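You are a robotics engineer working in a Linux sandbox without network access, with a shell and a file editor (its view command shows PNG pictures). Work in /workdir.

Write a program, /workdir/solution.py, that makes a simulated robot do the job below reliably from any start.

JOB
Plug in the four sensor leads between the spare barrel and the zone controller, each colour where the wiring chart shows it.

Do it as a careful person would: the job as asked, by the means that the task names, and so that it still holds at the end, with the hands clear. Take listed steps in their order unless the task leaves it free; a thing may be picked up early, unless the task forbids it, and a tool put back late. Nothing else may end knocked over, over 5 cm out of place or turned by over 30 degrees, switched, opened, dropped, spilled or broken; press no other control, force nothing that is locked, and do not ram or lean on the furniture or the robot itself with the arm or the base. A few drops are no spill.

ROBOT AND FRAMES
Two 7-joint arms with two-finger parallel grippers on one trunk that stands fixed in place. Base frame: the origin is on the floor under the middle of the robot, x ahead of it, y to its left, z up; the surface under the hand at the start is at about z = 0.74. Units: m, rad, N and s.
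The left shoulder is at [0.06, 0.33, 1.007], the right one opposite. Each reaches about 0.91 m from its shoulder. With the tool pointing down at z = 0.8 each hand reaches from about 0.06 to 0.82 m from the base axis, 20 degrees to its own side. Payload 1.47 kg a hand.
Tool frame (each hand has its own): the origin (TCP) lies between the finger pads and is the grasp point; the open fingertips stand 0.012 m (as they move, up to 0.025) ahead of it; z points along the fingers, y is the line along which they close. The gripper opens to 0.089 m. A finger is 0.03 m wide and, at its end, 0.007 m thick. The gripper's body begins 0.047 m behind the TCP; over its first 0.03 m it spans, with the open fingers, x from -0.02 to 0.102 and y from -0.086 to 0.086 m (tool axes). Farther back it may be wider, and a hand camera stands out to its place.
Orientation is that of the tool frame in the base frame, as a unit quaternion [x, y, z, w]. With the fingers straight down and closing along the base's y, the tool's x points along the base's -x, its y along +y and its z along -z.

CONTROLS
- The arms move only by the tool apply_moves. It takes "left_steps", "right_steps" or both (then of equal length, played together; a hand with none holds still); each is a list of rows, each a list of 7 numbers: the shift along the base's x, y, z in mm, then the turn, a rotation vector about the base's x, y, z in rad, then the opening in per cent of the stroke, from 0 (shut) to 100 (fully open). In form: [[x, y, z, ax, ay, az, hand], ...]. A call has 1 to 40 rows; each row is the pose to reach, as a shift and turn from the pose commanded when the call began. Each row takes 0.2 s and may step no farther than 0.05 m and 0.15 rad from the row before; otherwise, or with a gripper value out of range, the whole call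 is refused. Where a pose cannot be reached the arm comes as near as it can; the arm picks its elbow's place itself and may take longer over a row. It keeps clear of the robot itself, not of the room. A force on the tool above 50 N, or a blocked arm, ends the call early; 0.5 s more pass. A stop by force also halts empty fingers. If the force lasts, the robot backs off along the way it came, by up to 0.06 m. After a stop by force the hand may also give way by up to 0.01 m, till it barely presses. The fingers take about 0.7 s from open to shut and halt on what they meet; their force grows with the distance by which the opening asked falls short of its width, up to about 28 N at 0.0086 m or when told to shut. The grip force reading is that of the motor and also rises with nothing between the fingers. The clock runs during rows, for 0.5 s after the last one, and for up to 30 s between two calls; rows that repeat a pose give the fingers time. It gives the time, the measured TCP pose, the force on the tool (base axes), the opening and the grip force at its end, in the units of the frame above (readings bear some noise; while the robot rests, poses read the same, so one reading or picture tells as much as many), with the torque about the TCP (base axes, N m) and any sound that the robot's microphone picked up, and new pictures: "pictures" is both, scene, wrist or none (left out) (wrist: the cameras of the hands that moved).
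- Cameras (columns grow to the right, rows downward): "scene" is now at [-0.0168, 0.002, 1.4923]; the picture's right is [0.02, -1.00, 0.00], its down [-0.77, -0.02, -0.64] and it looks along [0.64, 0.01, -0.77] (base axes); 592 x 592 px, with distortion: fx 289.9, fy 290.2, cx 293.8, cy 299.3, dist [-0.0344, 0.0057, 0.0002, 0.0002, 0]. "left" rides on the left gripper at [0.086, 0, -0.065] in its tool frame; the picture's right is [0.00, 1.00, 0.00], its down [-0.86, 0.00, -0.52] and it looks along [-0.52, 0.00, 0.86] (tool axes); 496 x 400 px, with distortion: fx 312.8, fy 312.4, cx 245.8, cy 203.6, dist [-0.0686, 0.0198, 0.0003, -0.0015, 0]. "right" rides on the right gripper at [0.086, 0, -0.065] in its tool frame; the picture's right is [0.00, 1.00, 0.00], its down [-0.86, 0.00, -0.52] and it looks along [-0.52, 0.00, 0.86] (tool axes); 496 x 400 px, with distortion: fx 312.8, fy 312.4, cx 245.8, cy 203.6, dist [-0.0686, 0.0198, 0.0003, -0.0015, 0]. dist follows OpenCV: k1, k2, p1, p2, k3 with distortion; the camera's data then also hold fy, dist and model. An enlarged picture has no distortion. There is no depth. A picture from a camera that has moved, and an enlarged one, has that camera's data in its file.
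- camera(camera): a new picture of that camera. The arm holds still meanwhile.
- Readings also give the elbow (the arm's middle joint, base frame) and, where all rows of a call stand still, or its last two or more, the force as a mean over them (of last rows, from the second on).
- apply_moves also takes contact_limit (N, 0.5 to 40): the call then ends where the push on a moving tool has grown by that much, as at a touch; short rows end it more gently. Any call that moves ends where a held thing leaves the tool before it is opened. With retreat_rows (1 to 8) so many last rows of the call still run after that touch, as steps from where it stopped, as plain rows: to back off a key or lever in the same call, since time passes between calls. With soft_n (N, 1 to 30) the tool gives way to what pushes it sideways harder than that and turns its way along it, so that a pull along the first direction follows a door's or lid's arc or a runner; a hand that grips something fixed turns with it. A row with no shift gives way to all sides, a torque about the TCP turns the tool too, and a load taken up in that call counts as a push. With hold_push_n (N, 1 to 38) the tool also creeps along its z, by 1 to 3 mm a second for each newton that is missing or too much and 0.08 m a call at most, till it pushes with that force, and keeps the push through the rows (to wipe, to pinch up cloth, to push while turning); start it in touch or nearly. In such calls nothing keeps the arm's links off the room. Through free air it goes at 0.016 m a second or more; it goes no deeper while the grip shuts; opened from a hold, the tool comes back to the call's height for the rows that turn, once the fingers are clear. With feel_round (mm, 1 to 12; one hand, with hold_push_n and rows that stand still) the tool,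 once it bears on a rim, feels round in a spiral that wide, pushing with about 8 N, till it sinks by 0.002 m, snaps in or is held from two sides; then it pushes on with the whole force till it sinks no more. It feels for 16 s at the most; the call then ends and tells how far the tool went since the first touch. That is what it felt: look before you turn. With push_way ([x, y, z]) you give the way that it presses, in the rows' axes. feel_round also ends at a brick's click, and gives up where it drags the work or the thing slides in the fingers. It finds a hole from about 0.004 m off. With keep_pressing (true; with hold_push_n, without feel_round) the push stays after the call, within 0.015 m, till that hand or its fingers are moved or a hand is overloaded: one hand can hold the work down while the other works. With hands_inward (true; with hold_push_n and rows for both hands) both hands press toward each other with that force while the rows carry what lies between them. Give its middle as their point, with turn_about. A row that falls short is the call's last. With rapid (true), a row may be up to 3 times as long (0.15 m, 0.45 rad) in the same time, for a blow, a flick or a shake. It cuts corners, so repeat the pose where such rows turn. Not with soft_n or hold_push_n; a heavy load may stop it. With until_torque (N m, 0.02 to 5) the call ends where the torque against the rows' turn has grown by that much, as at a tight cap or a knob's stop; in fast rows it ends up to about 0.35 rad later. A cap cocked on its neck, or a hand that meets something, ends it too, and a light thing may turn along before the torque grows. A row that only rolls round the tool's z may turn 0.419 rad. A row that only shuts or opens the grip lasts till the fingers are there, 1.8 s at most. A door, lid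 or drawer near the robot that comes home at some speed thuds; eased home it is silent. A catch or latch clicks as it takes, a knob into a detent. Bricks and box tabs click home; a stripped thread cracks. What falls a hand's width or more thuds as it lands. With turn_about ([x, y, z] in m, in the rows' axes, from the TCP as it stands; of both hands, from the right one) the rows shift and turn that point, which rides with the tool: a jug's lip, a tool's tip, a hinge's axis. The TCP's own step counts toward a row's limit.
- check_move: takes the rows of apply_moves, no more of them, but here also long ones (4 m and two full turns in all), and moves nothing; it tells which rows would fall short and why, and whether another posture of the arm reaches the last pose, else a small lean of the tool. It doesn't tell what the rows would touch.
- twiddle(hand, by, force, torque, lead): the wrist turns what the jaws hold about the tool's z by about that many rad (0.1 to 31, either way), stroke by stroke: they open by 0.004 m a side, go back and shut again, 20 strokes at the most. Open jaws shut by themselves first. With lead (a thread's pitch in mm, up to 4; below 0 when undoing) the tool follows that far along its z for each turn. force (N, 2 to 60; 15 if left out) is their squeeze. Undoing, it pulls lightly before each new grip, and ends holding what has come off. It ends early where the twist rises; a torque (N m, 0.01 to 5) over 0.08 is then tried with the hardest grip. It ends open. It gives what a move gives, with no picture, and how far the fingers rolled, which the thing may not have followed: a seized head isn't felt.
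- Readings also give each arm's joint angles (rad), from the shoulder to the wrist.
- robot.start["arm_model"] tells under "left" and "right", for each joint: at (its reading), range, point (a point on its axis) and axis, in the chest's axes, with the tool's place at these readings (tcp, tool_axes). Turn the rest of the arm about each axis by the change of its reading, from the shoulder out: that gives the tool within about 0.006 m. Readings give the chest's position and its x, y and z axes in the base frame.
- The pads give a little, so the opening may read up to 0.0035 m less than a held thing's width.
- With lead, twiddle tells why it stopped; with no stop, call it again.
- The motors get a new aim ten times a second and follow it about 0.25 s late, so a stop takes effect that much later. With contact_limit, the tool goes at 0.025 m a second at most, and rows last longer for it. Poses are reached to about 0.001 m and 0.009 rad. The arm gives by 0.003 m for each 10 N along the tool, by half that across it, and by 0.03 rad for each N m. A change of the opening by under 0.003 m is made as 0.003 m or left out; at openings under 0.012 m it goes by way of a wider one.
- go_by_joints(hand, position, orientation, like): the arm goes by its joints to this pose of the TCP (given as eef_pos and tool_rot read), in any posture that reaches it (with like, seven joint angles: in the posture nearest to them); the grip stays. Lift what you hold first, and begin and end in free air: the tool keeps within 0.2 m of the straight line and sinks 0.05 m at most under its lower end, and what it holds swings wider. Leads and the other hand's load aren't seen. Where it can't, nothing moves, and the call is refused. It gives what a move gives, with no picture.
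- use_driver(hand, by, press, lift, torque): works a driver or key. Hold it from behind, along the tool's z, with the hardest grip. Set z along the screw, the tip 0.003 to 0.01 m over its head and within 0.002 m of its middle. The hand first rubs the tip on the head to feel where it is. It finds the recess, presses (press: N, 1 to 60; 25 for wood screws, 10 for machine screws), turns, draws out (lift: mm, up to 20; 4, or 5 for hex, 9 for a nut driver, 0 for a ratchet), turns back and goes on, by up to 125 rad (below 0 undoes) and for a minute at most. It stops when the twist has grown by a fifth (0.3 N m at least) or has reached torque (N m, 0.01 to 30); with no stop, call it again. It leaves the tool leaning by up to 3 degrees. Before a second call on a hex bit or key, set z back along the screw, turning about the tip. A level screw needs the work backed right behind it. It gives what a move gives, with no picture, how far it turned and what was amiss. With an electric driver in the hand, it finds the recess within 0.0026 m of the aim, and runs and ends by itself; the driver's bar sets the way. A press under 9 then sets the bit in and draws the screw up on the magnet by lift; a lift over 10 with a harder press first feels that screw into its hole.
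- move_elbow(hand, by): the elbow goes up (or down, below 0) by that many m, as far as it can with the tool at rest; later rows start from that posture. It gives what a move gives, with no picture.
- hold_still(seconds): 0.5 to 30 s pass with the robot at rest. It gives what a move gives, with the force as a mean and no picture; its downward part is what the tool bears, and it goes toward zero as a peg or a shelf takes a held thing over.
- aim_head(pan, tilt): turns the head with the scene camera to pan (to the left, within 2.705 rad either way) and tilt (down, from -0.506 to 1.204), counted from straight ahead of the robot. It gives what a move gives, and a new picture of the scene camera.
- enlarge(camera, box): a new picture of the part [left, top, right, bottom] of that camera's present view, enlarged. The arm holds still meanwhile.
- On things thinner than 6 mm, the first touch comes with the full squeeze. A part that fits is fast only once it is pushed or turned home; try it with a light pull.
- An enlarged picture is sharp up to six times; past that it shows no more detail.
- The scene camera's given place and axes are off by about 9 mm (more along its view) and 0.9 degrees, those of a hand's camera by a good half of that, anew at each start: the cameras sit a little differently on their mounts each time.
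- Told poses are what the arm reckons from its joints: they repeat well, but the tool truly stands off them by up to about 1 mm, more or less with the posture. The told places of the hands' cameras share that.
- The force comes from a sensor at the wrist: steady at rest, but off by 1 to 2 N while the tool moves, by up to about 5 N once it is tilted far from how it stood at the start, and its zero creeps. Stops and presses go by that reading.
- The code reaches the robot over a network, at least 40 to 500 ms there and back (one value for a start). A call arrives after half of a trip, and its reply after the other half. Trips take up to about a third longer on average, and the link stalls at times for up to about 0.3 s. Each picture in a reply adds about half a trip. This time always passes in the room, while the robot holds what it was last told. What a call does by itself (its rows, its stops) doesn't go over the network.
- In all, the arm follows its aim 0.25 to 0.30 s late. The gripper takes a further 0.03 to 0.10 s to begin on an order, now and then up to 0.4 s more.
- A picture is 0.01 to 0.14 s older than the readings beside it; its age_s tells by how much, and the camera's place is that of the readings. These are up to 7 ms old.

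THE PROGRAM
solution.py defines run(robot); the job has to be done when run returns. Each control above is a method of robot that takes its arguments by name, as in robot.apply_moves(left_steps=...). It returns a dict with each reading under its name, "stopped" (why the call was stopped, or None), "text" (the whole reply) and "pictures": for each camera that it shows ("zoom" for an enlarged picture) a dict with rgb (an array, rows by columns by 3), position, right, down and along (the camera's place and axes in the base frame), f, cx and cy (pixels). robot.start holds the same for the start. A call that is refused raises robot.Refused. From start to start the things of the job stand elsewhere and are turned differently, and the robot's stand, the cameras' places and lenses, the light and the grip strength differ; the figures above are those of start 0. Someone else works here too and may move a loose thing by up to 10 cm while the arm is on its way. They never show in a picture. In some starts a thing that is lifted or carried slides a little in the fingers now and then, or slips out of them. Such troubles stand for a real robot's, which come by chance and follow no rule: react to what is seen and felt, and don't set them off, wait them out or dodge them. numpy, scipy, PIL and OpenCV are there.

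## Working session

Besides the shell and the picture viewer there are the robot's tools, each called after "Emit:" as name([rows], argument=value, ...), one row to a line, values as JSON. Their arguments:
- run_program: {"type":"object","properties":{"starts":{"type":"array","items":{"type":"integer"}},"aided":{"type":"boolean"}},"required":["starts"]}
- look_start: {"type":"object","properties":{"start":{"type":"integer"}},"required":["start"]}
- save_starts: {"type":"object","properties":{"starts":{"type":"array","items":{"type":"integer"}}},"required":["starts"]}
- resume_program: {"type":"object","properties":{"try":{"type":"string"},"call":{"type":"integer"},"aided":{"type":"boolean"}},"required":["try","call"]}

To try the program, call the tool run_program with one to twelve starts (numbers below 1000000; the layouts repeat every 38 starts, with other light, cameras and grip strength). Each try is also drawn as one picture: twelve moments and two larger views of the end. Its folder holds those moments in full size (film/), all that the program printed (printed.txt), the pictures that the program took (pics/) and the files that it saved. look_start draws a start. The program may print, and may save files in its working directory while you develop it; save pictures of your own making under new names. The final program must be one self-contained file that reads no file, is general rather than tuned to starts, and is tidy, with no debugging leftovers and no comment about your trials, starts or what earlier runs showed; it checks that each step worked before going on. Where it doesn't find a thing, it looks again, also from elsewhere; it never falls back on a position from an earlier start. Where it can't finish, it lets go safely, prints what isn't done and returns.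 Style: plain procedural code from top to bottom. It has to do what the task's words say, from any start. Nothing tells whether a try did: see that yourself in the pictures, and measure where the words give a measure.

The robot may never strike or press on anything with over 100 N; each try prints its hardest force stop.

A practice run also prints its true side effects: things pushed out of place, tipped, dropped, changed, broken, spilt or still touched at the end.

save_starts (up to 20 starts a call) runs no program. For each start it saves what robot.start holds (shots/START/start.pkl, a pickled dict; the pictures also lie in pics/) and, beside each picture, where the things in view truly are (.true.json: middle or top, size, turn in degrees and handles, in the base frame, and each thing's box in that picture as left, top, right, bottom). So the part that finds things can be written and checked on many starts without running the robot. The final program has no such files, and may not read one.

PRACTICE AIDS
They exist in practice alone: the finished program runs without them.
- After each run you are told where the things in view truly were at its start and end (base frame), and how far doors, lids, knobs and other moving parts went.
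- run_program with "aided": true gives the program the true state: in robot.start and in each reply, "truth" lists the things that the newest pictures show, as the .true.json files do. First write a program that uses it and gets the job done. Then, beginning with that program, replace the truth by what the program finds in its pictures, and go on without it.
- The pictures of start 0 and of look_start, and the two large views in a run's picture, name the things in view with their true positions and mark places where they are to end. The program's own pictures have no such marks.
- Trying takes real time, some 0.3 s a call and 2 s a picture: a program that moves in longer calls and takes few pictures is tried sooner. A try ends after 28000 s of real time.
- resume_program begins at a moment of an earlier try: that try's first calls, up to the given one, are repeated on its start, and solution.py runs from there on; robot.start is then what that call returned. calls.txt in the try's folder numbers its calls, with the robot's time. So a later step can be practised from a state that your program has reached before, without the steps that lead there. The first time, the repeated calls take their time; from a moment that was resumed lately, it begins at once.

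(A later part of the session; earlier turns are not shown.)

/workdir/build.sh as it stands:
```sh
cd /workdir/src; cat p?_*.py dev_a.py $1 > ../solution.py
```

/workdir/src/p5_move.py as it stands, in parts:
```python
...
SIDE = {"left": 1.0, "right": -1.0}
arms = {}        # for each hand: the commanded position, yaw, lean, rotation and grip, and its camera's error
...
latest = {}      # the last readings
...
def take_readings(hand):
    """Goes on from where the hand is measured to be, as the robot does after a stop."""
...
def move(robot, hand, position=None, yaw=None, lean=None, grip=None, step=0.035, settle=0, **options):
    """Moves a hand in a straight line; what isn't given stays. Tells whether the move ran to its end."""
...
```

```bash
cd /workdir; for s in 19 13 3 8; do echo == $s; grep -E "press" runs/018_start$s/log.txt | cut -c1-200; done; python - <<'E'
import cv2,numpy as np
ims=[cv2.imread(f'runs/018_start{s}/maps.png') for s in (19,13)]
W=max(i.shape[1] for i in ims)
cv2.imwrite('tmp/a.png',np.vstack([np.pad(i,((0,8),(0,W-i.shape[1]),(0,0))) for i in ims]))
E
```

```text
== 19
  press True 4/-0 5/2 6/3 7/4 7/5 9/5 9/5 11/7 11/8 11/10 12/11 12/13 13/14 13/16 15/14 15/14 17/15* 17/18 17/20 17/22 17/21 | yz 0.4,-0.5 0.3,0.4 0.2,0.1
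  press True 3/3 3/5 4/6 4/7 5/8 7/5 8/6 8/9 9/11 9/12 9/14 9/14 10/17 10/19 10/18 14/15* 14/16 14/19 15/21 14/22 | yz -0.2,-0.1 -0.2,0.5 -0.5,-0.0
  press False 3/3 3/5 6/4 6/4 6/6 7/7 7/10 8/9 8/13 8/15 8/17 8/20 8/22 8/22 8/24 8/28 9/29 9/31 11/22 | yz 0.2,0.3 0.2,1.4 0.5,-0.2
  press False 11/12 11/12 11/15 11/15 11/17 12/20 12/23 12/24 12/25 12/28 12/30 12/30 | yz 0.8,0.3 0.8,0.6 0.7,0.4
== 13
  press True 4/3 4/3 5/5 5/5 7/4 8/5 9/7 9/9 9/11 10/12 10/13 10/14 13/11 14/11* 15/13 15/15 15/19 15/18 | yz 1.0,-0.2 1.4,0.3 1.4,0.1
  press True 4/0 5/2 6/4 6/5 6/6 8/4 9/6 10/7 10/9 11/11 11/13 11/12 12/16 12/16 12/18 12/18 16/15* 16/17 16/20 16/22 16/21 | yz 0.5,-0.0 0.3,0.6 0.0,0.2
  press True 4/-0 5/1 6/3 6/3 7/5 8/6 9/5 10/5 11/8 11/9 11/11 12/12 12/14 13/15 14/15 15/15 16/15* 17/16 17/19 17/21 17/20 | yz 0.4,0.1 0.4,0.6 0.4,0.3
  press True 0/1 2/2 2/3 3/3 5/3 5/3 6/6 7/6 7/7 8/9 9/10 10/10 11/10* 13/10 13/11 13/16 12/16 | yz 0.6,0.3 1.2,0.3 1.3,0.2
  press True 4/1 4/3 5/4 6/5 6/6 8/5 9/6 9/8 9/8 10/10 11/12 11/14 12/16 12/16 14/16 15/16* 15/16 16/18 16/21 16/20 | yz 0.4,-0.2 0.3,0.4 0.2,0.3
== 3
  press True 4/2 5/2 6/3 7/2 8/4 9/6 9/6 10/7 11/9 12/9 13/9* 14/9 15/12 15/12 14/14 | yz 0.4,-1.1 0.5,-1.0 1.1,-0.7
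  press True 3/2 4/4 5/5 5/8 6/8 8/6 9/8 9/10 9/11 10/12 10/14 10/15 11/18 11/19 11/21 12/22 15/16* 15/18 15/24 16/24 15/24 | yz 0.9,0.0 1.1,0.7 1.0,0.2
  press True 4/3 4/4 5/5 5/7 6/8 8/5 9/8 9/10 9/12 10/14 10/15 10/17 11/19 11/21 12/23 12/25 15/18* 15/20 16/25 16/26 16/25 | yz 0.5,0.1 0.6,0.7 0.8,0.1
== 8
  press True 4/1 5/3 5/3 5/5 6/6 6/8 8/6 9/8 9/9 9/10 10/13 10/14 11/17 11/17 11/20 12/21 15/16* 15/18 16/22 16/23 16/22 | yz 0.1,-0.1 0.1,0.7 0.7,0.5
  press False 4/-0 5/-0 7/-0 8/-0 9/-0 9/2 9/7 9/8 10/10 10/11 10/13 10/17 10/19 10/20 10/20 10/24 11/25 11/26 11/28 11/32 10/32 | yz -0.8,-0.0 -0.6,0.1 -1.2,-0.2
  press False 13/9 13/11 13/15 13/17 13/18 13/19 13/23 13/25 13/26 14/27 14/29 14/32 13/32 | yz 1.2,4.9 1.1,5.5 0.7,5.0
  press False 13/10 13/13 13/15 13/17 13/20 13/21 13/23 13/25 14/28 14/29 14/30 14/30 | yz 0.9,5.4 0.7,5.8 0.4,5.8
  press False 4/0 6/-0 7/-0 8/-0 9/-0 10/3 10/6 10/8 10/10 10/11 10/12 11/16 11/18 11/19 11/21 11/23 11/25 11/26 11/28 11/31 11/31 | yz 0.1,-0.5 0.2,-0.5 0.2,-0.7
  press False 13/5 13/8 13/8 13/10 13/13 13/13 14/16 14/17 14/21 14/22 14/22 14/24 14/28 14/29 14/30 14/32 14/32 | yz 1.2,5.1 1.2,5.6 0.5,5.7
  press False 13/5 13/7 13/8 13/10 14/13 14/14 14/15 14/17 14/21 14/22 14/22 14/24 14/28 14/29 14/30 15/32 14/32 | yz 1.3,5.6 1.1,6.4 0.8,6.7
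  press False 5/-0 5/-0 8/-0 8/-0 9/-0 10/2 10/4 10/6 11/10 11/10 11/12 11/14 11/18 11/19 11/19 11/20 11/25 11/27 11/28 11/29 11/31 12/32 | yz -0.4,0.1 -0.3,-0.0 -0.6,-0.1
  press False 14/3 14/7 14/9 14/10 15/13 15/16 15/16 15/17 15/21 15/22 15/23 15/25 15/26 16/31 15/30 | yz 1.0,5.7 1.2,6.3 0.8,6.1
  press False 14/4 14/7 14/9 15/10 15/13 15/14 15/16 15/17 15/22 15/22 15/23 15/25 16/28 16/30 16/30 | yz 0.8,5.8 0.9,6.4 0.7,6.8
  press True 5/1 5/2 6/4 6/6 6/6 7/8 7/8 10/6 11/9 11/11 11/13 11/14 12/16 12/17 12/19 12/20 13/22 13/23 13/26 17/19* 17/23 17/24 17/26 17/25 | yz 0.5,-0.1 0.4,0.6 0.6,-0.6
  press True 4/2 4/3 5/4 6/5 7/3 9/4 9/6 9/8 10/10 10/10 11/13 11/13 14/10* 15/10 15/13 15/16 15/17 | yz 0.5,-0.0 0.4,0.2 0.5,0.1
```

View /workdir/tmp/a.png

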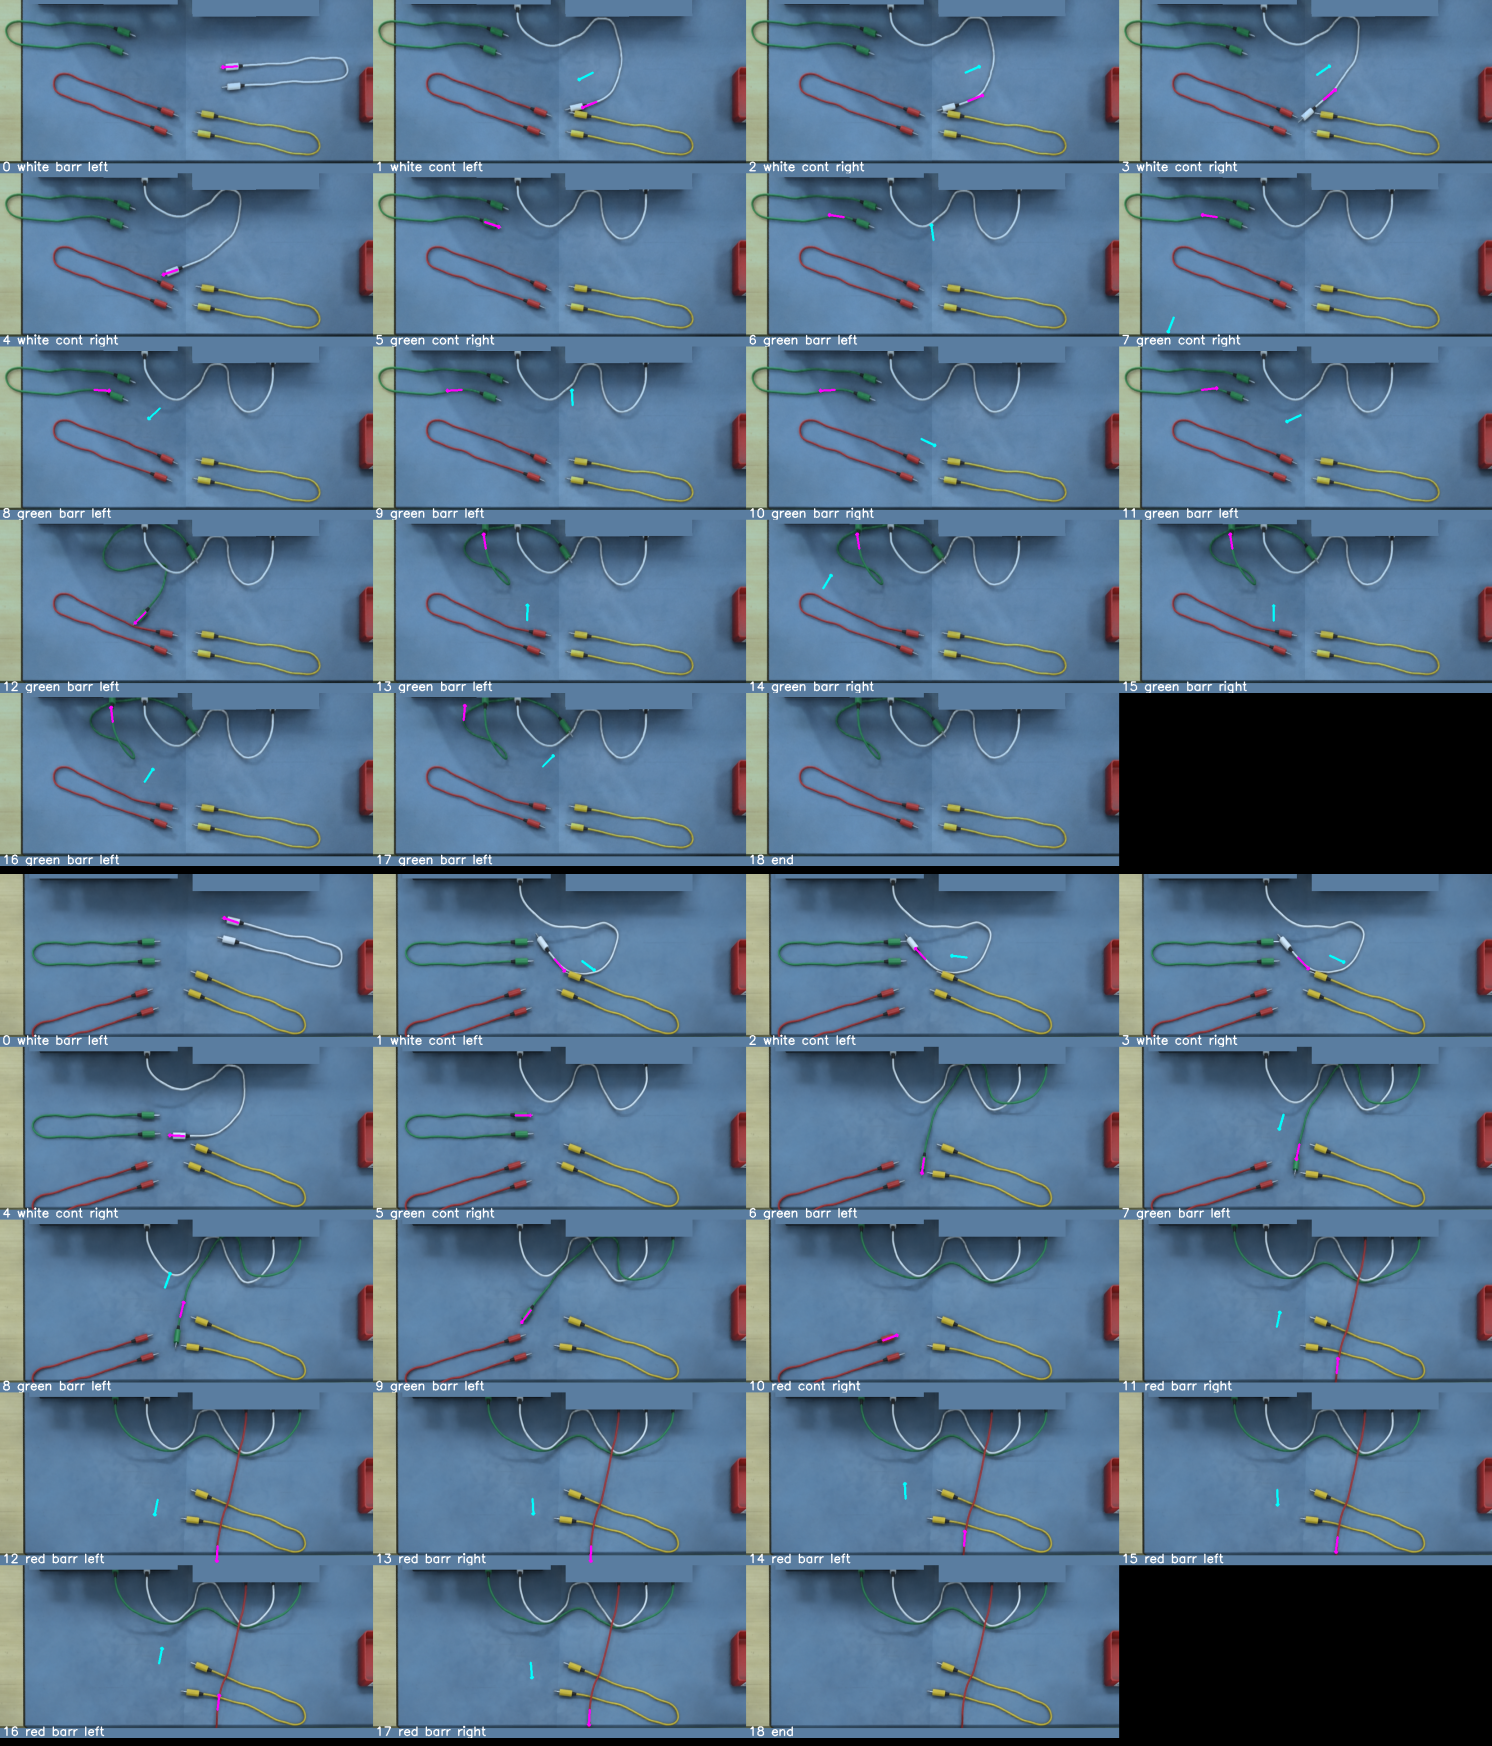

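```bash
cd /workdir; for s in 19 13 3 8; do ls -l --time-style=full-iso runs/018_start$s | awk '{print $7,$9}' | tr '\n' ' '; echo; done; grep -v press runs/018_start19/log.txt | cut -c1-170 | sed -n 1,75p
```

```text
  00:00:00.000000000 calls.txt 01:02:35.990399495 film 00:00:00.000000000 film.png 01:02:11.342398317 log.txt 01:02:17.014398588 maps.png 01:02:16.550795975 pics 01:02:17.022398589 printed.txt 00:42:03.232689303 solution.py 
  00:00:00.000000000 calls.txt 01:06:16.914410057 film 00:00:00.000000000 film.png 01:05:48.926408719 log.txt 01:05:57.522409130 maps.png 01:05:57.054849291 pics 01:05:57.522409130 printed.txt 00:42:02.746836469 solution.py 
  00:00:00.000000000 calls.txt 01:09:56.482420554 film 00:00:00.000000000 film.png 01:09:24.666419033 log.txt 01:09:35.914419570 maps.png 01:09:35.438166797 pics 01:09:35.918419571 printed.txt 00:42:04.381567005 solution.py 
  00:00:00.000000000 calls.txt 01:24:05.066461121 film 00:00:00.000000000 film.png 01:23:37.578459807 log.txt 01:23:39.770459912 maps.png 01:23:39.126117288 pics 01:23:39.774459912 printed.txt 00:42:04.391306569 solution.py 
0 call 16 white barrel left insert (0.393 -0.105 93) None Ib0.00 Sb0.45 Ic1.60 Sc0.51 Ib0.60 Sb0.46 Ic1.00 Sc0.53
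    22 l  [0.3937, -0.1018, 0.7671] 90 -6 0 o 0.0129
    26 l  [0.4611, 0.0939, 0.8224] -0 -6 -0 o 0.0129
1 call 54 white controller left shift (0.314 -0.074 111) (0.379 -0.066 116) Ic4.68 Sc0.41
  FAILED take
2 call 65 white controller right shift (0.316 -0.071 293) (0.379 -0.065 295) Ic4.53 Sc0.41
    70 r cont3 [0.3164, -0.0693, 0.7651] -65 0 -0 o 0.0216 STOP row 15
    71 r  [0.3164, -0.0693, 0.7651] -65 0 -0 o 0.0033
3 call 81 white controller right shift (0.319 -0.032 311) (0.375 -0.017 303) Ic0.98 Sc0.42
    86 r cont3 [0.3202, -0.0319, 0.7652] -47 -0 0 o 0.0219 STOP row 15
    87 r  [0.3202, -0.0319, 0.7652] -47 -0 0 o 0.0033
4 call 97 white controller right insert (0.326 0.028 108) None Ic0.00 Sc0.40
    104 r  [0.3259, 0.0291, 0.767] 108 -6 0 o 0.0129
    109 r  [0.4607, -0.1758, 0.7986] -0 -6 0 o 0.0129
    110 r cont3 [0.4736, -0.1758, 0.7983] -0 -6 0 o 0.0129 STOP row 14
    135 by joints right []
5 call 137 green controller right insert (0.432 0.174 -108) None Ibinf Sb1.29 Icinf Sc1.33 Ib1.00 Sb0.63 Ic0.60 Sc0.68
  FAILED look_closely
  FAILED take
6 call 143 green barrel left shift (0.443 0.205 441) (0.393 0.006 368) Ibinf Sb1.29 Icinf Sc1.33 Ib1.00 Sb0.63 Ic1.05 Sc0.67
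    149 l cont6 [0.4538, 0.1938, 0.8] 71 -1 -1 o 0.0225 stopped in row 4 (left hand): the force on the tool passed its limit at 50 N (the readings are from after the stop
  FAILED take
7 call 155 green controller right shift (0.443 0.205 441) (0.220 0.301 519) Ibinf Sb1.29 Icinf Sc1.32 Ib1.00 Sb0.69 Ic1.05 Sc0.68
    164 r  [0.4411, 0.1926, 0.7649] 71 -0 0 o 0.0072
  FAILED take
8 call 173 green barrel left shift (0.444 0.213 267) (0.404 0.067 493) Ibinf Sb1.39 Icinf Sc1.40 Ib1.00 Sb0.67 Ic1.05 Sc0.69
  FAILED look_closely
  FAILED take
9 call 183 green barrel left shift (0.444 0.225 452) (0.411 -0.021 723) Ibinf Sb1.41 Icinf Sc1.40 Ib1.00 Sb0.72 Ic1.05 Sc0.73
    191 l  [0.4414, 0.1884, 0.766] 70 -0 0 o 0.0075
  FAILED take
    198 by joints left []
10 call 200 green barrel right shift (0.444 0.225 453) (0.335 0.033 605) Ibinf Sb1.30 Icinf Sc1.21 Ib1.00 Sb0.73 Ic1.05 Sc0.73
    208 r cont3 [0.4411, 0.1886, 0.7653] 71 -0 0 o 0.0219 STOP row 15
    209 r  [0.4411, 0.1886, 0.7652] 71 -0 0 o 0.0075
  FAILED take
    217 by joints right []
11 call 219 green barrel left shift (0.444 0.239 277) (0.389 0.019 475) Ibinf Sb1.29 Icinf Sc1.20 Ib1.00 Sb0.76 Ic1.05 Sc0.79
    228 l  [0.4438, 0.2678, 0.7662] -80 -0 -0 o 0.0033
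12 call 239 green barrel left insert (0.335 0.099 135) None Ib0.00 Sb0.42 Ic1.60 Sc0.56 Ibinf Sb1.75 Icinf Sc1.75
    244 l cont3 [0.3355, 0.1031, 0.7671] 140 -6 -0 o 0.0219 STOP row 15
    245 l  [0.3355, 0.103, 0.7671] 140 -6 -0 o 0.0129
    249 l  [0.4619, 0.16, 0.8223] -0 -6 0 o 0.0129
    270 l  [0.4823, 0.1602, 0.8226] -0 -8 -1 o 0.0129
    271 l cont3 [0.4824, 0.1602, 0.8227] -0 -8 -1 o 0.0129 STOP row 4 
    272 l hold9 feel5 [0.4831, 0.1597, 0.8227] -1 -7 1 o 0.0129 the left tool went since the first touch: [0.0005, -0.0005, 0.0] stopped in row 2 (left hand): it sank and
    285 l  [0.4753, 0.1606, 0.8379] 0 -8 -0 o 0.0 stopped in row 10 (left hand): the held thing left the tool; the commanded pose is now the measured one
  FAILED plug_in
13 call 295 green barrel left shift (0.476 0.172 9) (0.317 0.080 -2) Ibinf Sb1.19 Icinf Sc1.19 Ibinf Sb0.79 Icinf Sc0.80
    301 l  [0.4763, 0.1598, 0.765] 3 -0 -0 o 0.0
    302 l cont6 [0.4761, 0.1592, 0.7672] 3 0 0 o 0.0 STOP row 1 
  FAILED take
14 call 308 green barrel right shift (0.476 0.171 9) (0.388 0.251 -31) Ibinf Sb1.16 Icinf Sc1.16 Ibinf Sb0.66 Icinf Sc0.66
    314 r  [0.4766, 0.1598, 0.7653] 4 -0 0 o 0.0
    315 r cont6 [0.476, 0.1589, 0.7669] 4 0 0 o 0.0 STOP row 1 
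  FAILED take
15 call 321 green barrel right shift (0.476 0.171 9) (0.317 0.079 -1) Ibinf Sb1.31 Icinf Sc1.31 Ibinf Sb0.89 Icinf Sc0.93
    326 r cont3 [0.4746, 0.1623, 0.7652] 5 0 -0 o 0.0219 STOP row 15
    327 r  [0.4747, 0.1604, 0.7644] 4 0 -0 o 0.0
    328 r cont6 [0.474, 0.1596, 0.7668] 4 0 0 o 0.0 STOP row 2 
  FAILED take
16 call 334 green barrel left shift (0.476 0.172 7) (0.344 0.101 -34) Ibinf Sb1.36 Icinf Sc1.36 Ibinf Sb0.98 Icinf Sc0.99
    341 l cont3 [0.4759, 0.1608, 0.7658] 3 -0 -0 o 0.0219 STOP row 15
    342 l  [0.4757, 0.1606, 0.7657] 3 -0 -0 o 0.0
    343 l cont6 [0.4755, 0.16, 0.767] 3 -0 -0 o 0.0 STOP row 1 
  FAILED take
17 call 349 green barrel left shift (0.480 0.221 356) (0.377 0.045 316) Ibinf Sb1.36 Icinf Sc1.36 Ibinf Sb0.99 Icinf Sc1.00
  FAILED look_closely
  FAILED take
{'barrel': array([ 0.511 ,  0.1925, -0.25  ]), 'controller': array([ 0.51  , -0.1465,  0.25  ])} {'edge': np.float64(0.1860000000000001), 'wiring': {'red': {'barrel': 0, 
```

```bash
cd /workdir; grep -v press runs/018_start13/log.txt | cut -c1-150 | grep -E "call|FAILED|STOP row [0-9]+ *$|stopped" | sed -n 1,60p; ls runs/018_start13/pics | wc -l; cat tmp/kin.py | head -40
```

```text
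0 call 16 white barrel left insert (0.482 -0.157 72) None Ib0.60 Sb0.50 Ic1.00 Sc0.53 Ib0.00 Sb0.49 Ic1.60 Sc0.52
1 call 51 white controller left shift (0.401 -0.031 221) (0.397 -0.092 233) Ic0.60 Sc0.59
  FAILED take
2 call 64 white controller left shift (0.401 -0.026 42) (0.405 -0.118 82) Ic0.60 Sc0.57
  FAILED take
3 call 78 white controller right shift (0.405 -0.025 223) (0.409 -0.096 245) Ic0.60 Sc0.57
    83 r cont3 [0.4045, -0.0234, 0.7656] -136 -0 0 o 0.0224 STOP row 15
4 call 94 white controller right insert (0.392 -0.037 87) None Ic0.00 Sc0.47
5 call 135 green controller right insert (0.438 0.056 -90) None Ib1.00 Sb0.56 Ic0.60 Sc0.52 Ib1.60 Sb0.55 Ic0.00 Sc0.45
    140 r cont3 [0.4368, 0.0557, 0.7668] -86 -6 0 o 0.0216 STOP row 15
6 call 174 green barrel left insert (0.343 -0.023 172) None Ib0.00 Sb0.43
  FAILED take
7 call 187 green barrel left shift (0.374 -0.028 168) (0.440 0.007 163) Ib0.45 Sb0.42
  FAILED take
8 call 201 green barrel left shift (0.374 -0.028 348) (0.439 0.006 341) Ib0.45 Sb0.43
    206 l cont3 [0.3728, -0.0262, 0.7655] -12 -0 -0 o 0.022 STOP row 15
9 call 217 green barrel left insert (0.389 0.022 144) None Ib0.00 Sb0.41
    228 l cont3 [0.5202, 0.1092, 0.8224] 0 -6 -0 o 0.0128 STOP row 12
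10 call 251 red controller right insert (0.322 0.068 -69) None Ib1.00 Sb0.51 Ic0.60 Sc0.45 Ib1.60 Sb0.47 Ic0.00 Sc0.41
11 call 288 red barrel right shift (0.249 -0.111 355) (0.352 0.022 -11) Sb0.52
  FAILED take
12 call 299 red barrel left shift (0.249 -0.111 175) (0.352 0.022 -191) Sb0.52
    307 l cont6 [0.2595, -0.1073, 0.8438] 176 -1 -0 o 0.0028 STOP row 5 
  FAILED take
13 call 316 red barrel right shift (0.249 -0.112 177) (0.354 0.018 -536) Sb0.53
  FAILED take
14 call 329 red barrel left shift (0.249 -0.112 357) (0.354 0.018 4) Sb0.52
    336 l cont6 [0.2489, -0.1119, 0.8412] 2 0 -0 o 0.0032 STOP row 5 
  FAILED take
15 call 344 red barrel left shift (0.269 -0.113 173) (0.374 0.021 -538) Sb0.56
    350 l cont3 [0.2648, -0.1117, 0.7654] 170 -0 0 o 0.022 STOP row 15
    352 l cont6 [0.2717, -0.1115, 0.8494] 170 -0 -0 o 0.0024 STOP row 5 
  FAILED take
16 call 361 red barrel left shift (0.269 -0.111 354) (0.372 0.019 -12) Sb0.57
    368 l cont6 [0.2647, -0.1072, 0.8356] -1 -0 0 o 0.0024 STOP row 5 
  FAILED take
17 call 376 red barrel right shift (0.269 -0.109 176) (0.374 0.022 -536) Sb0.56
  FAILED take
130
import pickle, numpy as np
from scipy.spatial.transform import Rotation as Rot
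from scipy.optimize import least_squares
S=pickle.load(open('/workdir/shots/0/start.pkl','rb'))
AM=S['arm_model']; CH=np.array(S['chest position'])
def fk(h,q):
    m=AM[h]; R=np.eye(3); t=np.zeros(3); pts=[]
    for i in range(7):
        a=np.array(m['axis'][i]); a=a/np.linalg.norm(a); p=np.array(m['point'][i])
        pts.append(R@p+t+CH)
        Ri=Rot.from_rotvec(a*(q[i]-m['at'][i])).as_matrix()
        t=t+R@(p-Ri@p); R=R@Ri
    return R@np.array(m['tcp'])+t+CH, R@np.array(m['tool_axes']).T, pts
def Rt(yaw): return (Rot.from_euler('z',yaw)*Rot.from_quat([0,1,0,0])).as_matrix()
def ik(h,p,R,q0):
    rg=np.array(AM[h]['range'])
    def f(q):
        P,RR,_=fk(h,q); return np.r_[P-p,0.2*Rot.from_matrix(RR@R.T).as_rotvec(),0.0005*(q-q0)]
    r=least_squares(f,np.clip(q0,rg[:,0]+.02,rg[:,1]-.02),bounds=(rg[:,0]+.01,rg[:,1]-.01))
    return r.x,np.linalg.norm(r.fun[:6])
if __name__=='__main__':
    for h in ('left','right'):
        q=np.array(AM[h]['at']); P,R,pts=fk(h,q); print(h,P,np.round(pts,3))
        print([round(np.linalg.norm(np.array(pts[i+1])-pts[i]),4) for i in range(6)])
        sy=0.33 if h=='left' else -0.33
        for r in np.arange(0.66,0.76,0.01):
            print(round(r,2),[round(ik(h,np.array([0.06+r*np.cos(.5),sy-np.sign(sy)*r*np.sin(.5),z]),Rt(np.sign(sy)*0.5),q)[1],4) for z in (0.765,0.8,0.86,0.92)])
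    print(fk('left',[2.485,-0.798,-2.101,1.751,-0.782,1.068,-2.48])[0],fk('right',[1.201,0.445,-0.593,2.068,0.368,0.731,-2.768])[0])
```

```bash
cd /workdir; sed -n 55,66p runs/018_start19/calls.txt | cut -c1-250; ls runs/018_start19/film runs/018_start8/film | tr '\n' ' '; grep -v press runs/018_start8/log.txt | cut -c1-170 | sed -n 12,34p
```

```text
55 113.4 s apply_moves
56 113.5 s camera
57 114.4 s apply_moves
58 117.7 s apply_moves
59 121.3 s apply_moves
60 122.2 s apply_moves
61 124.0 s apply_moves
62 125.0 s apply_moves
63 129.1 s apply_moves
64 129.2 s enlarge
65 129.4 s enlarge
66 134.1 s apply_moves
runs/018_start19/film: 00_0s.png 01_21s.png 02_68s.png 03_92s.png 04_121s.png 05_158s.png 06_225s.png 07_283s.png 08_364s.png 09_455s.png 10_630s.png 11_738s.png  runs/018_start8/film: 00_0s.png 01_32s.png 02_84s.png 03_127s.png 04_185s.png 05_292s.png 06_423s.png 07_660s.png 08_780s.png 09_913s.png 10_1127s.png 11_1263s.png     101 r  [0.2839, 0.0799, 0.7665] -136 0 -0 o 0.0037
5 call 111 white controller right insert (0.372 0.089 59) None Ic0.00 Sc0.50
    118 r  [0.3717, 0.0905, 0.7672] 51 -6 -0 o 0.0129
    123 r  [0.5091, -0.1273, 0.7989] -0 -6 -0 o 0.0129
    146 r  [0.5279, -0.1293, 0.8059] -0 -9 1 o 0.0129
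    147 r cont3 [0.5281, -0.1292, 0.8052] -1 -9 1 o 0.0129 STOP row 4 
    148 r hold9 feel5 [0.5323, -0.1255, 0.8036] -1 -6 1 o 0.0129 the right tool went since the first touch: [0.0039, 0.0033, -0.0016]
    162 r  [0.5276, -0.1289, 0.8067] -1 -9 1 o 0.0129
    163 r cont3 [0.5286, -0.1288, 0.8062] -1 -9 1 o 0.0129 STOP row 4 
    164 r hold9 feel9 [0.5322, -0.124, 0.804] 0 -7 -4 o 0.0129 the right tool went since the first touch: [0.0035, 0.0045, -0.0015]
    177 r  [0.5165, -0.128, 0.8064] -0 -9 0 o 0.0129
  FAILED plug_in
    188 by joints right []
6 call 190 white controller right insert (0.397 0.090 81) None Ic0.00 Sc0.47
    199 r  [0.3957, 0.0935, 0.7667] 71 -6 -0 o 0.0129
    204 r  [0.51, -0.1265, 0.7978] -0 -6 0 o 0.0129
    227 r  [0.5279, -0.1299, 0.8048] -1 -8 1 o 0.0129
    228 r cont3 [0.5291, -0.1298, 0.8045] -1 -8 0 o 0.0129 STOP row 5 
    229 r hold9 feel5 [0.5325, -0.1254, 0.8032] -1 -7 0 o 0.0129 the right tool went since the first touch: [0.0035, 0.0043, -0.0014] stopped in row 2 (right hand): it sa
    247 r  [0.5291, -0.1302, 0.8059] -1 -9 0 o 0.0129
    248 r cont3 [0.5291, -0.1301, 0.8056] -1 -9 0 o 0.0129 STOP row 4 
    249 r hold9 feel9 [0.5327, -0.1252, 0.8037] -1 -7 -0 o 0.0129 the right tool went since the first touch: [0.0031, 0.0044, -0.0007] stopped in row 2 (right hand): it s
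    267 r  [0.5195, -0.1306, 0.8056] -1 -9 1 o 0.0129
```

View /workdir/runs/018_start8/maps.png

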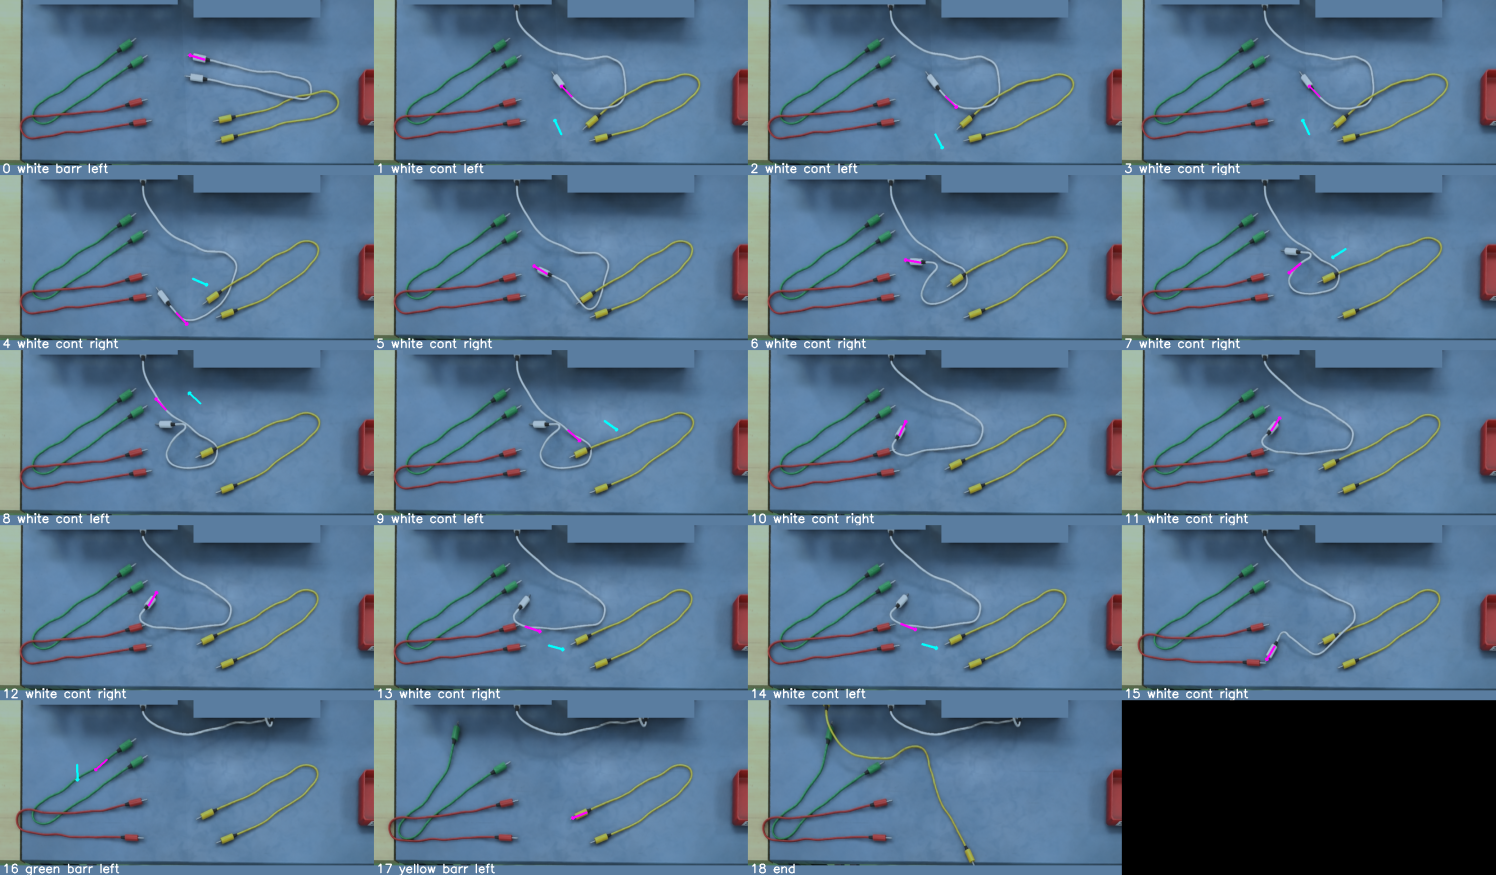

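```bash
cd /workdir; grep -E "^(123|146|177|204|267) " runs/018_start8/calls.txt; python - <<'E'
import cv2,numpy as np
a=[cv2.imread(f'runs/018_start8/film/{n}.png') for n in ('05_292s','06_423s')]+[cv2.imread('runs/018_start19/film/10_630s.png')]
print(a[0].shape)
cv2.imwrite('tmp/a.png',np.hstack(a))
E
```

```text
123 281.7 s apply_moves
146 320.4 s apply_moves
177 402.1 s apply_moves
204 482.8 s apply_moves
267 604.8 s apply_moves
(400, 640, 3)
```

View /workdir/tmp/a.png

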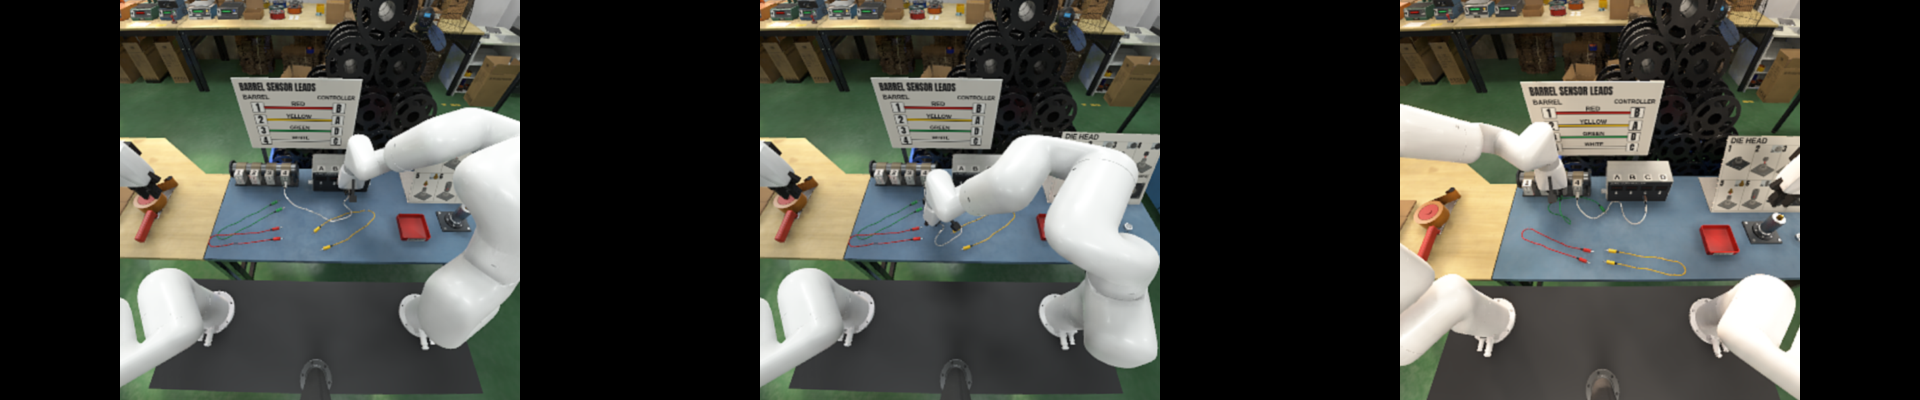

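```bash
cd /workdir; cat > src/dev_c.py <<'E'
def run(robot):
    latest.update(robot.start)
    for h in SIDE: arms[h]={'yaw':0.0,'grip':0 if h=='right' else 25,'error':np.zeros(6)}; take_readings(h)
    p=arms['right']['position']; IM=[]
    IM.append(robot.camera(camera='right')['pictures']['right']['rgb'])
    z=robot.enlarge(camera='right',box=[166,130,326,260]); IM.append(cv2.resize(z['pictures']['zoom']['rgb'],(496,400)))
    print([t for t in z['truth'] if 'white sensor plug' in t['name']],p)
    move(robot,'right',p+[-.12,0,.03],settle=2)
    move(robot,'left',[p[0]-.12,p[1]+.2,0.9],yaw=250,lean=0,settle=0)
    move(robot,'left',[p[0]-.11,p[1]+.13,0.81],yaw=270,lean=45,settle=3)
    IM.append(robot.camera(camera='left')['pictures']['left']['rgb'])
    cv2.imwrite('seq.png',np.hstack(IM)[...,::-1])
E
./build.sh dev_c.py
```

```text
(no output)
```

Emit:
resume_program(try="018_start8", call=123, aided=true)

```text
start 8: the program ran to its end; ended at 296 s after 7 calls; force stops 0; side effects: sensor lead white a is still touched; picture: runs/019_start8/film.png
truly, at the start (base frame, m): red sensor lead middle [0.318, 0.309, 0.744]; red sensor plug middle [0.32, 0.159, 0.746], turned -171.0 degrees; red sensor plug middle [0.364, 0.168, 0.746], turned -165.0 degrees; yellow sensor lead middle [0.347, -0.171, 0.744]; yellow sensor plug middle [0.286, -0.032, 0.746], turned 16.0 degrees; yellow sensor plug middle [0.329, -0.026, 0.746], turned 16.0 degrees; green sensor lead middle [0.39, 0.301, 0.743]; green sensor plug middle [0.455, 0.166, 0.746], turned 37.0 degrees; green sensor plug middle [0.491, 0.191, 0.746], turned 115.0 degrees; white sensor lead middle [0.416, -0.111, 0.744]; white sensor plug middle [0.42, 0.037, 0.746],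 turned 172.0 degrees; white sensor plug middle [0.464, 0.031, 0.746], turned 167.0 degrees
truly, at the end (base frame, m): red sensor lead middle [0.318, 0.309, 0.744]; red sensor plug middle [0.32, 0.159, 0.746], turned -171.0 degrees; red sensor plug middle [0.364, 0.168, 0.746], turned -165.0 degrees; yellow sensor lead middle [0.396, -0.139, 0.743]; yellow sensor plug middle [0.285, -0.032, 0.747], turned -169.0 degrees; yellow sensor plug middle [0.36, 0.006, 0.747], turned -89.0 degrees; green sensor lead middle [0.39, 0.301, 0.743]; green sensor plug middle [0.455, 0.166, 0.746], turned 37.0 degrees; white sensor lead middle [0.404, -0.013, 0.773]; white sensor plug middle [0.396, -0.127, 0.812], turned 86.0 degrees; red scrap tray middle [0.375, -0.382, 0.755], turned -90.0 degrees; brass die middle [0.41, -0.567, 0.848], turned -90.0 degrees; knurled die nut middle [0.41, -0.567, 0.811], turned -90.0 degrees
[{'name': 'white sensor plug', 'centre': [0.516, -0.127, 0.782], 'size': [0.013, 0.013, 0.052], 'yaw': 86.0, 'tilt': 71, 'foot_top_z': [0.766, 0.797]}, {'name': 'white sensor plug', 'centre': [0.548, 0.144, 0.802], 'size': [0.013, 0.013, 0.052], 'yaw': 87.0, 'tilt': 90, 'foot_top_z': [0.795, 0.809]}] [ 0.509  -0.1273  0.7991]
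```

View /workdir/runs/019_start8/seq.png

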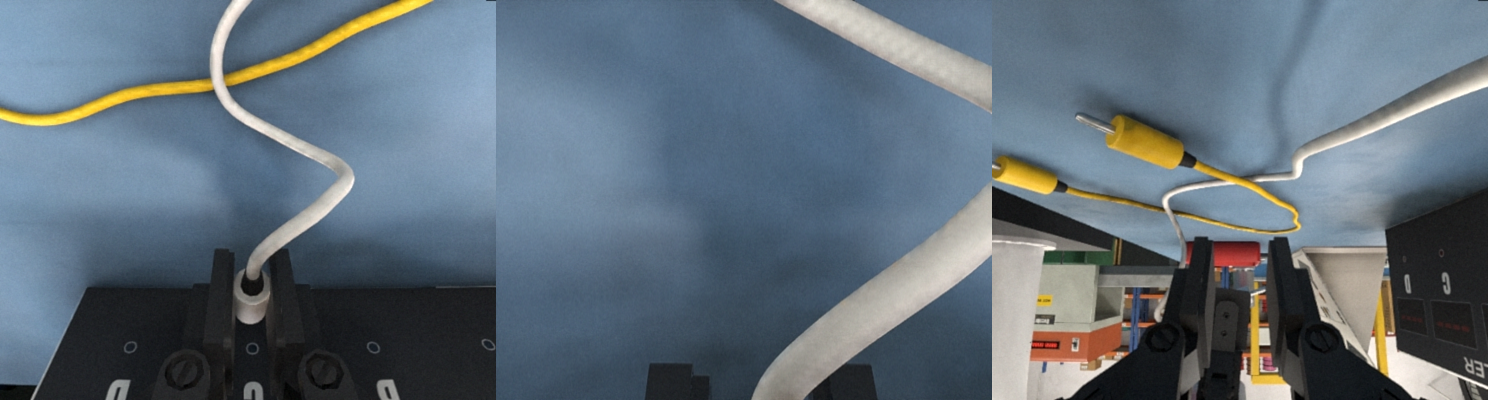

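```bash
cd /workdir
sed -n 143,153p runs/018_start19/calls.txt; ls runs/018_start19/pics | sed -n 40,75p | grep png | tr '\n' ' '
cat > src/dev_c.py <<'E'
def run(robot):
    print(robot.start['text'][:900])
    latest.update(robot.start)
    for h in SIDE: arms[h]={'yaw':0.0,'grip':25,'error':np.zeros(6)}; take_readings(h)
    for k in range(3):
        move(robot,'left',arms['left']['position']+[0,0,-.001],settle=3); print(latest['left_eef_pos'],latest['left_contact_force'])
E
./build.sh dev_c.py
```

```text
143 296.6 s enlarge
144 302.1 s apply_moves
145 302.2 s camera
146 304.0 s apply_moves
147 304.1 s camera
148 305.1 s apply_moves
149 308.2 s apply_moves
150 309.0 s apply_moves
151 310.5 s apply_moves
152 311.5 s apply_moves
153 314.5 s apply_moves
102_zoom.png 105_right.png 121_zoom.png 122_zoom.png 126_right.png 167_zoom.png 168_zoom.png 170_right.png 173_zoom.png 174_zoom.png 177_left.png 179_left.png 186_zoom.png 187_zoom.png 191_right.png 193_right.png 206_zoom.png 207_zoom.png 
```

Emit:
resume_program(try="018_start19", call=59, aided=true)

```text
start 19: the program ran to its end; ended at 126 s after 3 calls; force stops 0; side effects: sensor lead white is still touched; picture: runs/020_start19/film.png
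truly, at the start (base frame, m): red sensor lead middle [0.323, 0.195, 0.743]; red sensor plug middle [0.25, 0.064, 0.746], turned 100.0 degrees; red sensor plug middle [0.291, 0.049, 0.746], turned 156.0 degrees; yellow sensor lead middle [0.239, -0.177, 0.743]; yellow sensor plug middle [0.244, -0.029, 0.746], turned 166.0 degrees; yellow sensor plug middle [0.287, -0.036, 0.746], turned 165.0 degrees; green sensor lead middle [0.468, 0.297, 0.743]; green sensor plug middle [0.429, 0.161, 0.746], turned 121.0 degrees; green sensor plug middle [0.47, 0.145, 0.746], turned 79.0 degrees; white sensor lead middle [0.384, -0.239, 0.743]; white sensor plug middle [0.349, -0.095, 0.746], turned 174.0 degrees; white sensor plug middle [0.393, -0.09, 0.746], turned 21.0 degrees
truly, at the end (base frame, m): red sensor lead middle [0.323, 0.195, 0.743]; red sensor plug middle [0.25, 0.064, 0.746], turned 100.0 degrees; red sensor plug middle [0.291, 0.049, 0.746], turned 156.0 degrees; yellow sensor lead middle [0.239, -0.177, 0.743]; yellow sensor plug middle [0.244, -0.029, 0.746], turned 166.0 degrees; yellow sensor plug middle [0.287, -0.036, 0.746], turned 168.0 degrees; green sensor lead middle [0.468, 0.297, 0.743]; green sensor plug middle [0.429, 0.161, 0.746], turned 121.0 degrees; green sensor plug middle [0.47, 0.145, 0.746], turned 79.0 degrees; white sensor lead middle [0.426, -0.05, 0.756]; white sensor plug middle [0.302, -0.027, 0.75], turned 68.0 degrees; white sensor plug middle [0.498, 0.094, 0.802], turned -25.0 degrees; brass die middle [0.36, -0.617, 0.848], turned -90.0 degrees; knurled die nut middle [0.36, -0.617, 0.811], turned -90.0 degrees; red scrap tray middle [0.325, -0.432, 0.755], turned -90.0 degrees; die head leaflet middle [0.549, -0.657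, 0.873], turned -90.0 degrees
time: 121.3
left_eef_pos: [0.328, -0.073, 0.7706]
left_tool_rot: [0.837, -0.548, -0.01, -0.008]
left_contact_force: [-0.1, -0.2, 0.5]
left_ft_torque: [0.03, -0.01, 0.01]
left_opening: 0.0228
left_gripper_force: 0.0
left_joint angles: [0.906, 0.384, 0.08, 2.162, -0.065, 0.623, -0.126]
left_elbow: [0.154, 0.2031, 1.259]
right_eef_pos: [0.2996, -0.4596, 1.0498]
right_tool_rot: [-0.001, 1.0, 0.001, 0.0]
right_contact_force: [0.3, 0.1, 0.1]
right_ft_torque: [-0.01, 0.05, 0.0]
right_opening: 0.0888
right_gripper_force: 0.1
right_joint angles: [0.754, -1.131, -0.693, 2.353, -0.628, 1.766, -2.869]
right_elbow: [-0.0982, -0.524, 1.1679]
left joints allow a turn about the tool's z of: [3.665, -3.84]
chest position: [0.0001, 0.0001, 1.007]
chest axes: [[1.0, 0.0, 0.0], [0.0, 1.0, 0.0], [0.0, 0.0, 1.0]]
head pan, tilt: [0.0, 0.951]
[0.3281, -0.0726, 0.7697] [-0.3, -0.2, 0.9]
[0.3281, -0.0727, 0.7695] [-0.4, 0.0, 2.4]
[0.3282, -0.0727, 0.7694] [-1.0, 1.1, 4.9]
```

```bash
cd /workdir; ls runs/018_start19/pics | grep -E "(left|right).png" | sort -n | tr '\n' ' '; grep -E "^ +(59|149) " runs/018_start19/log.txt
```

```text
000_left.png 000_right.png 007_left.png 009_left.png 013_right.png 016_right.png 023_left.png 072_left.png 085_right.png 105_right.png 126_right.png 170_right.png 177_left.png 179_left.png 191_right.png 193_right.png 211_left.png 213_left.png 221_left.png 223_left.png 240_right.png 242_right.png 261_left.png 263_left.png 282_left.png 342_left.png 355_right.png 369_right.png 383_left.png 385_left.png 398_left.png     149 l cont6 [0.4538, 0.1938, 0.8] 71 -1 -1 o 0.0225 stopped in row 4 (left hand): the force on the tool passed its limit at 50 N (the readings are from after the stop); the commanded pose is now the mea
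```

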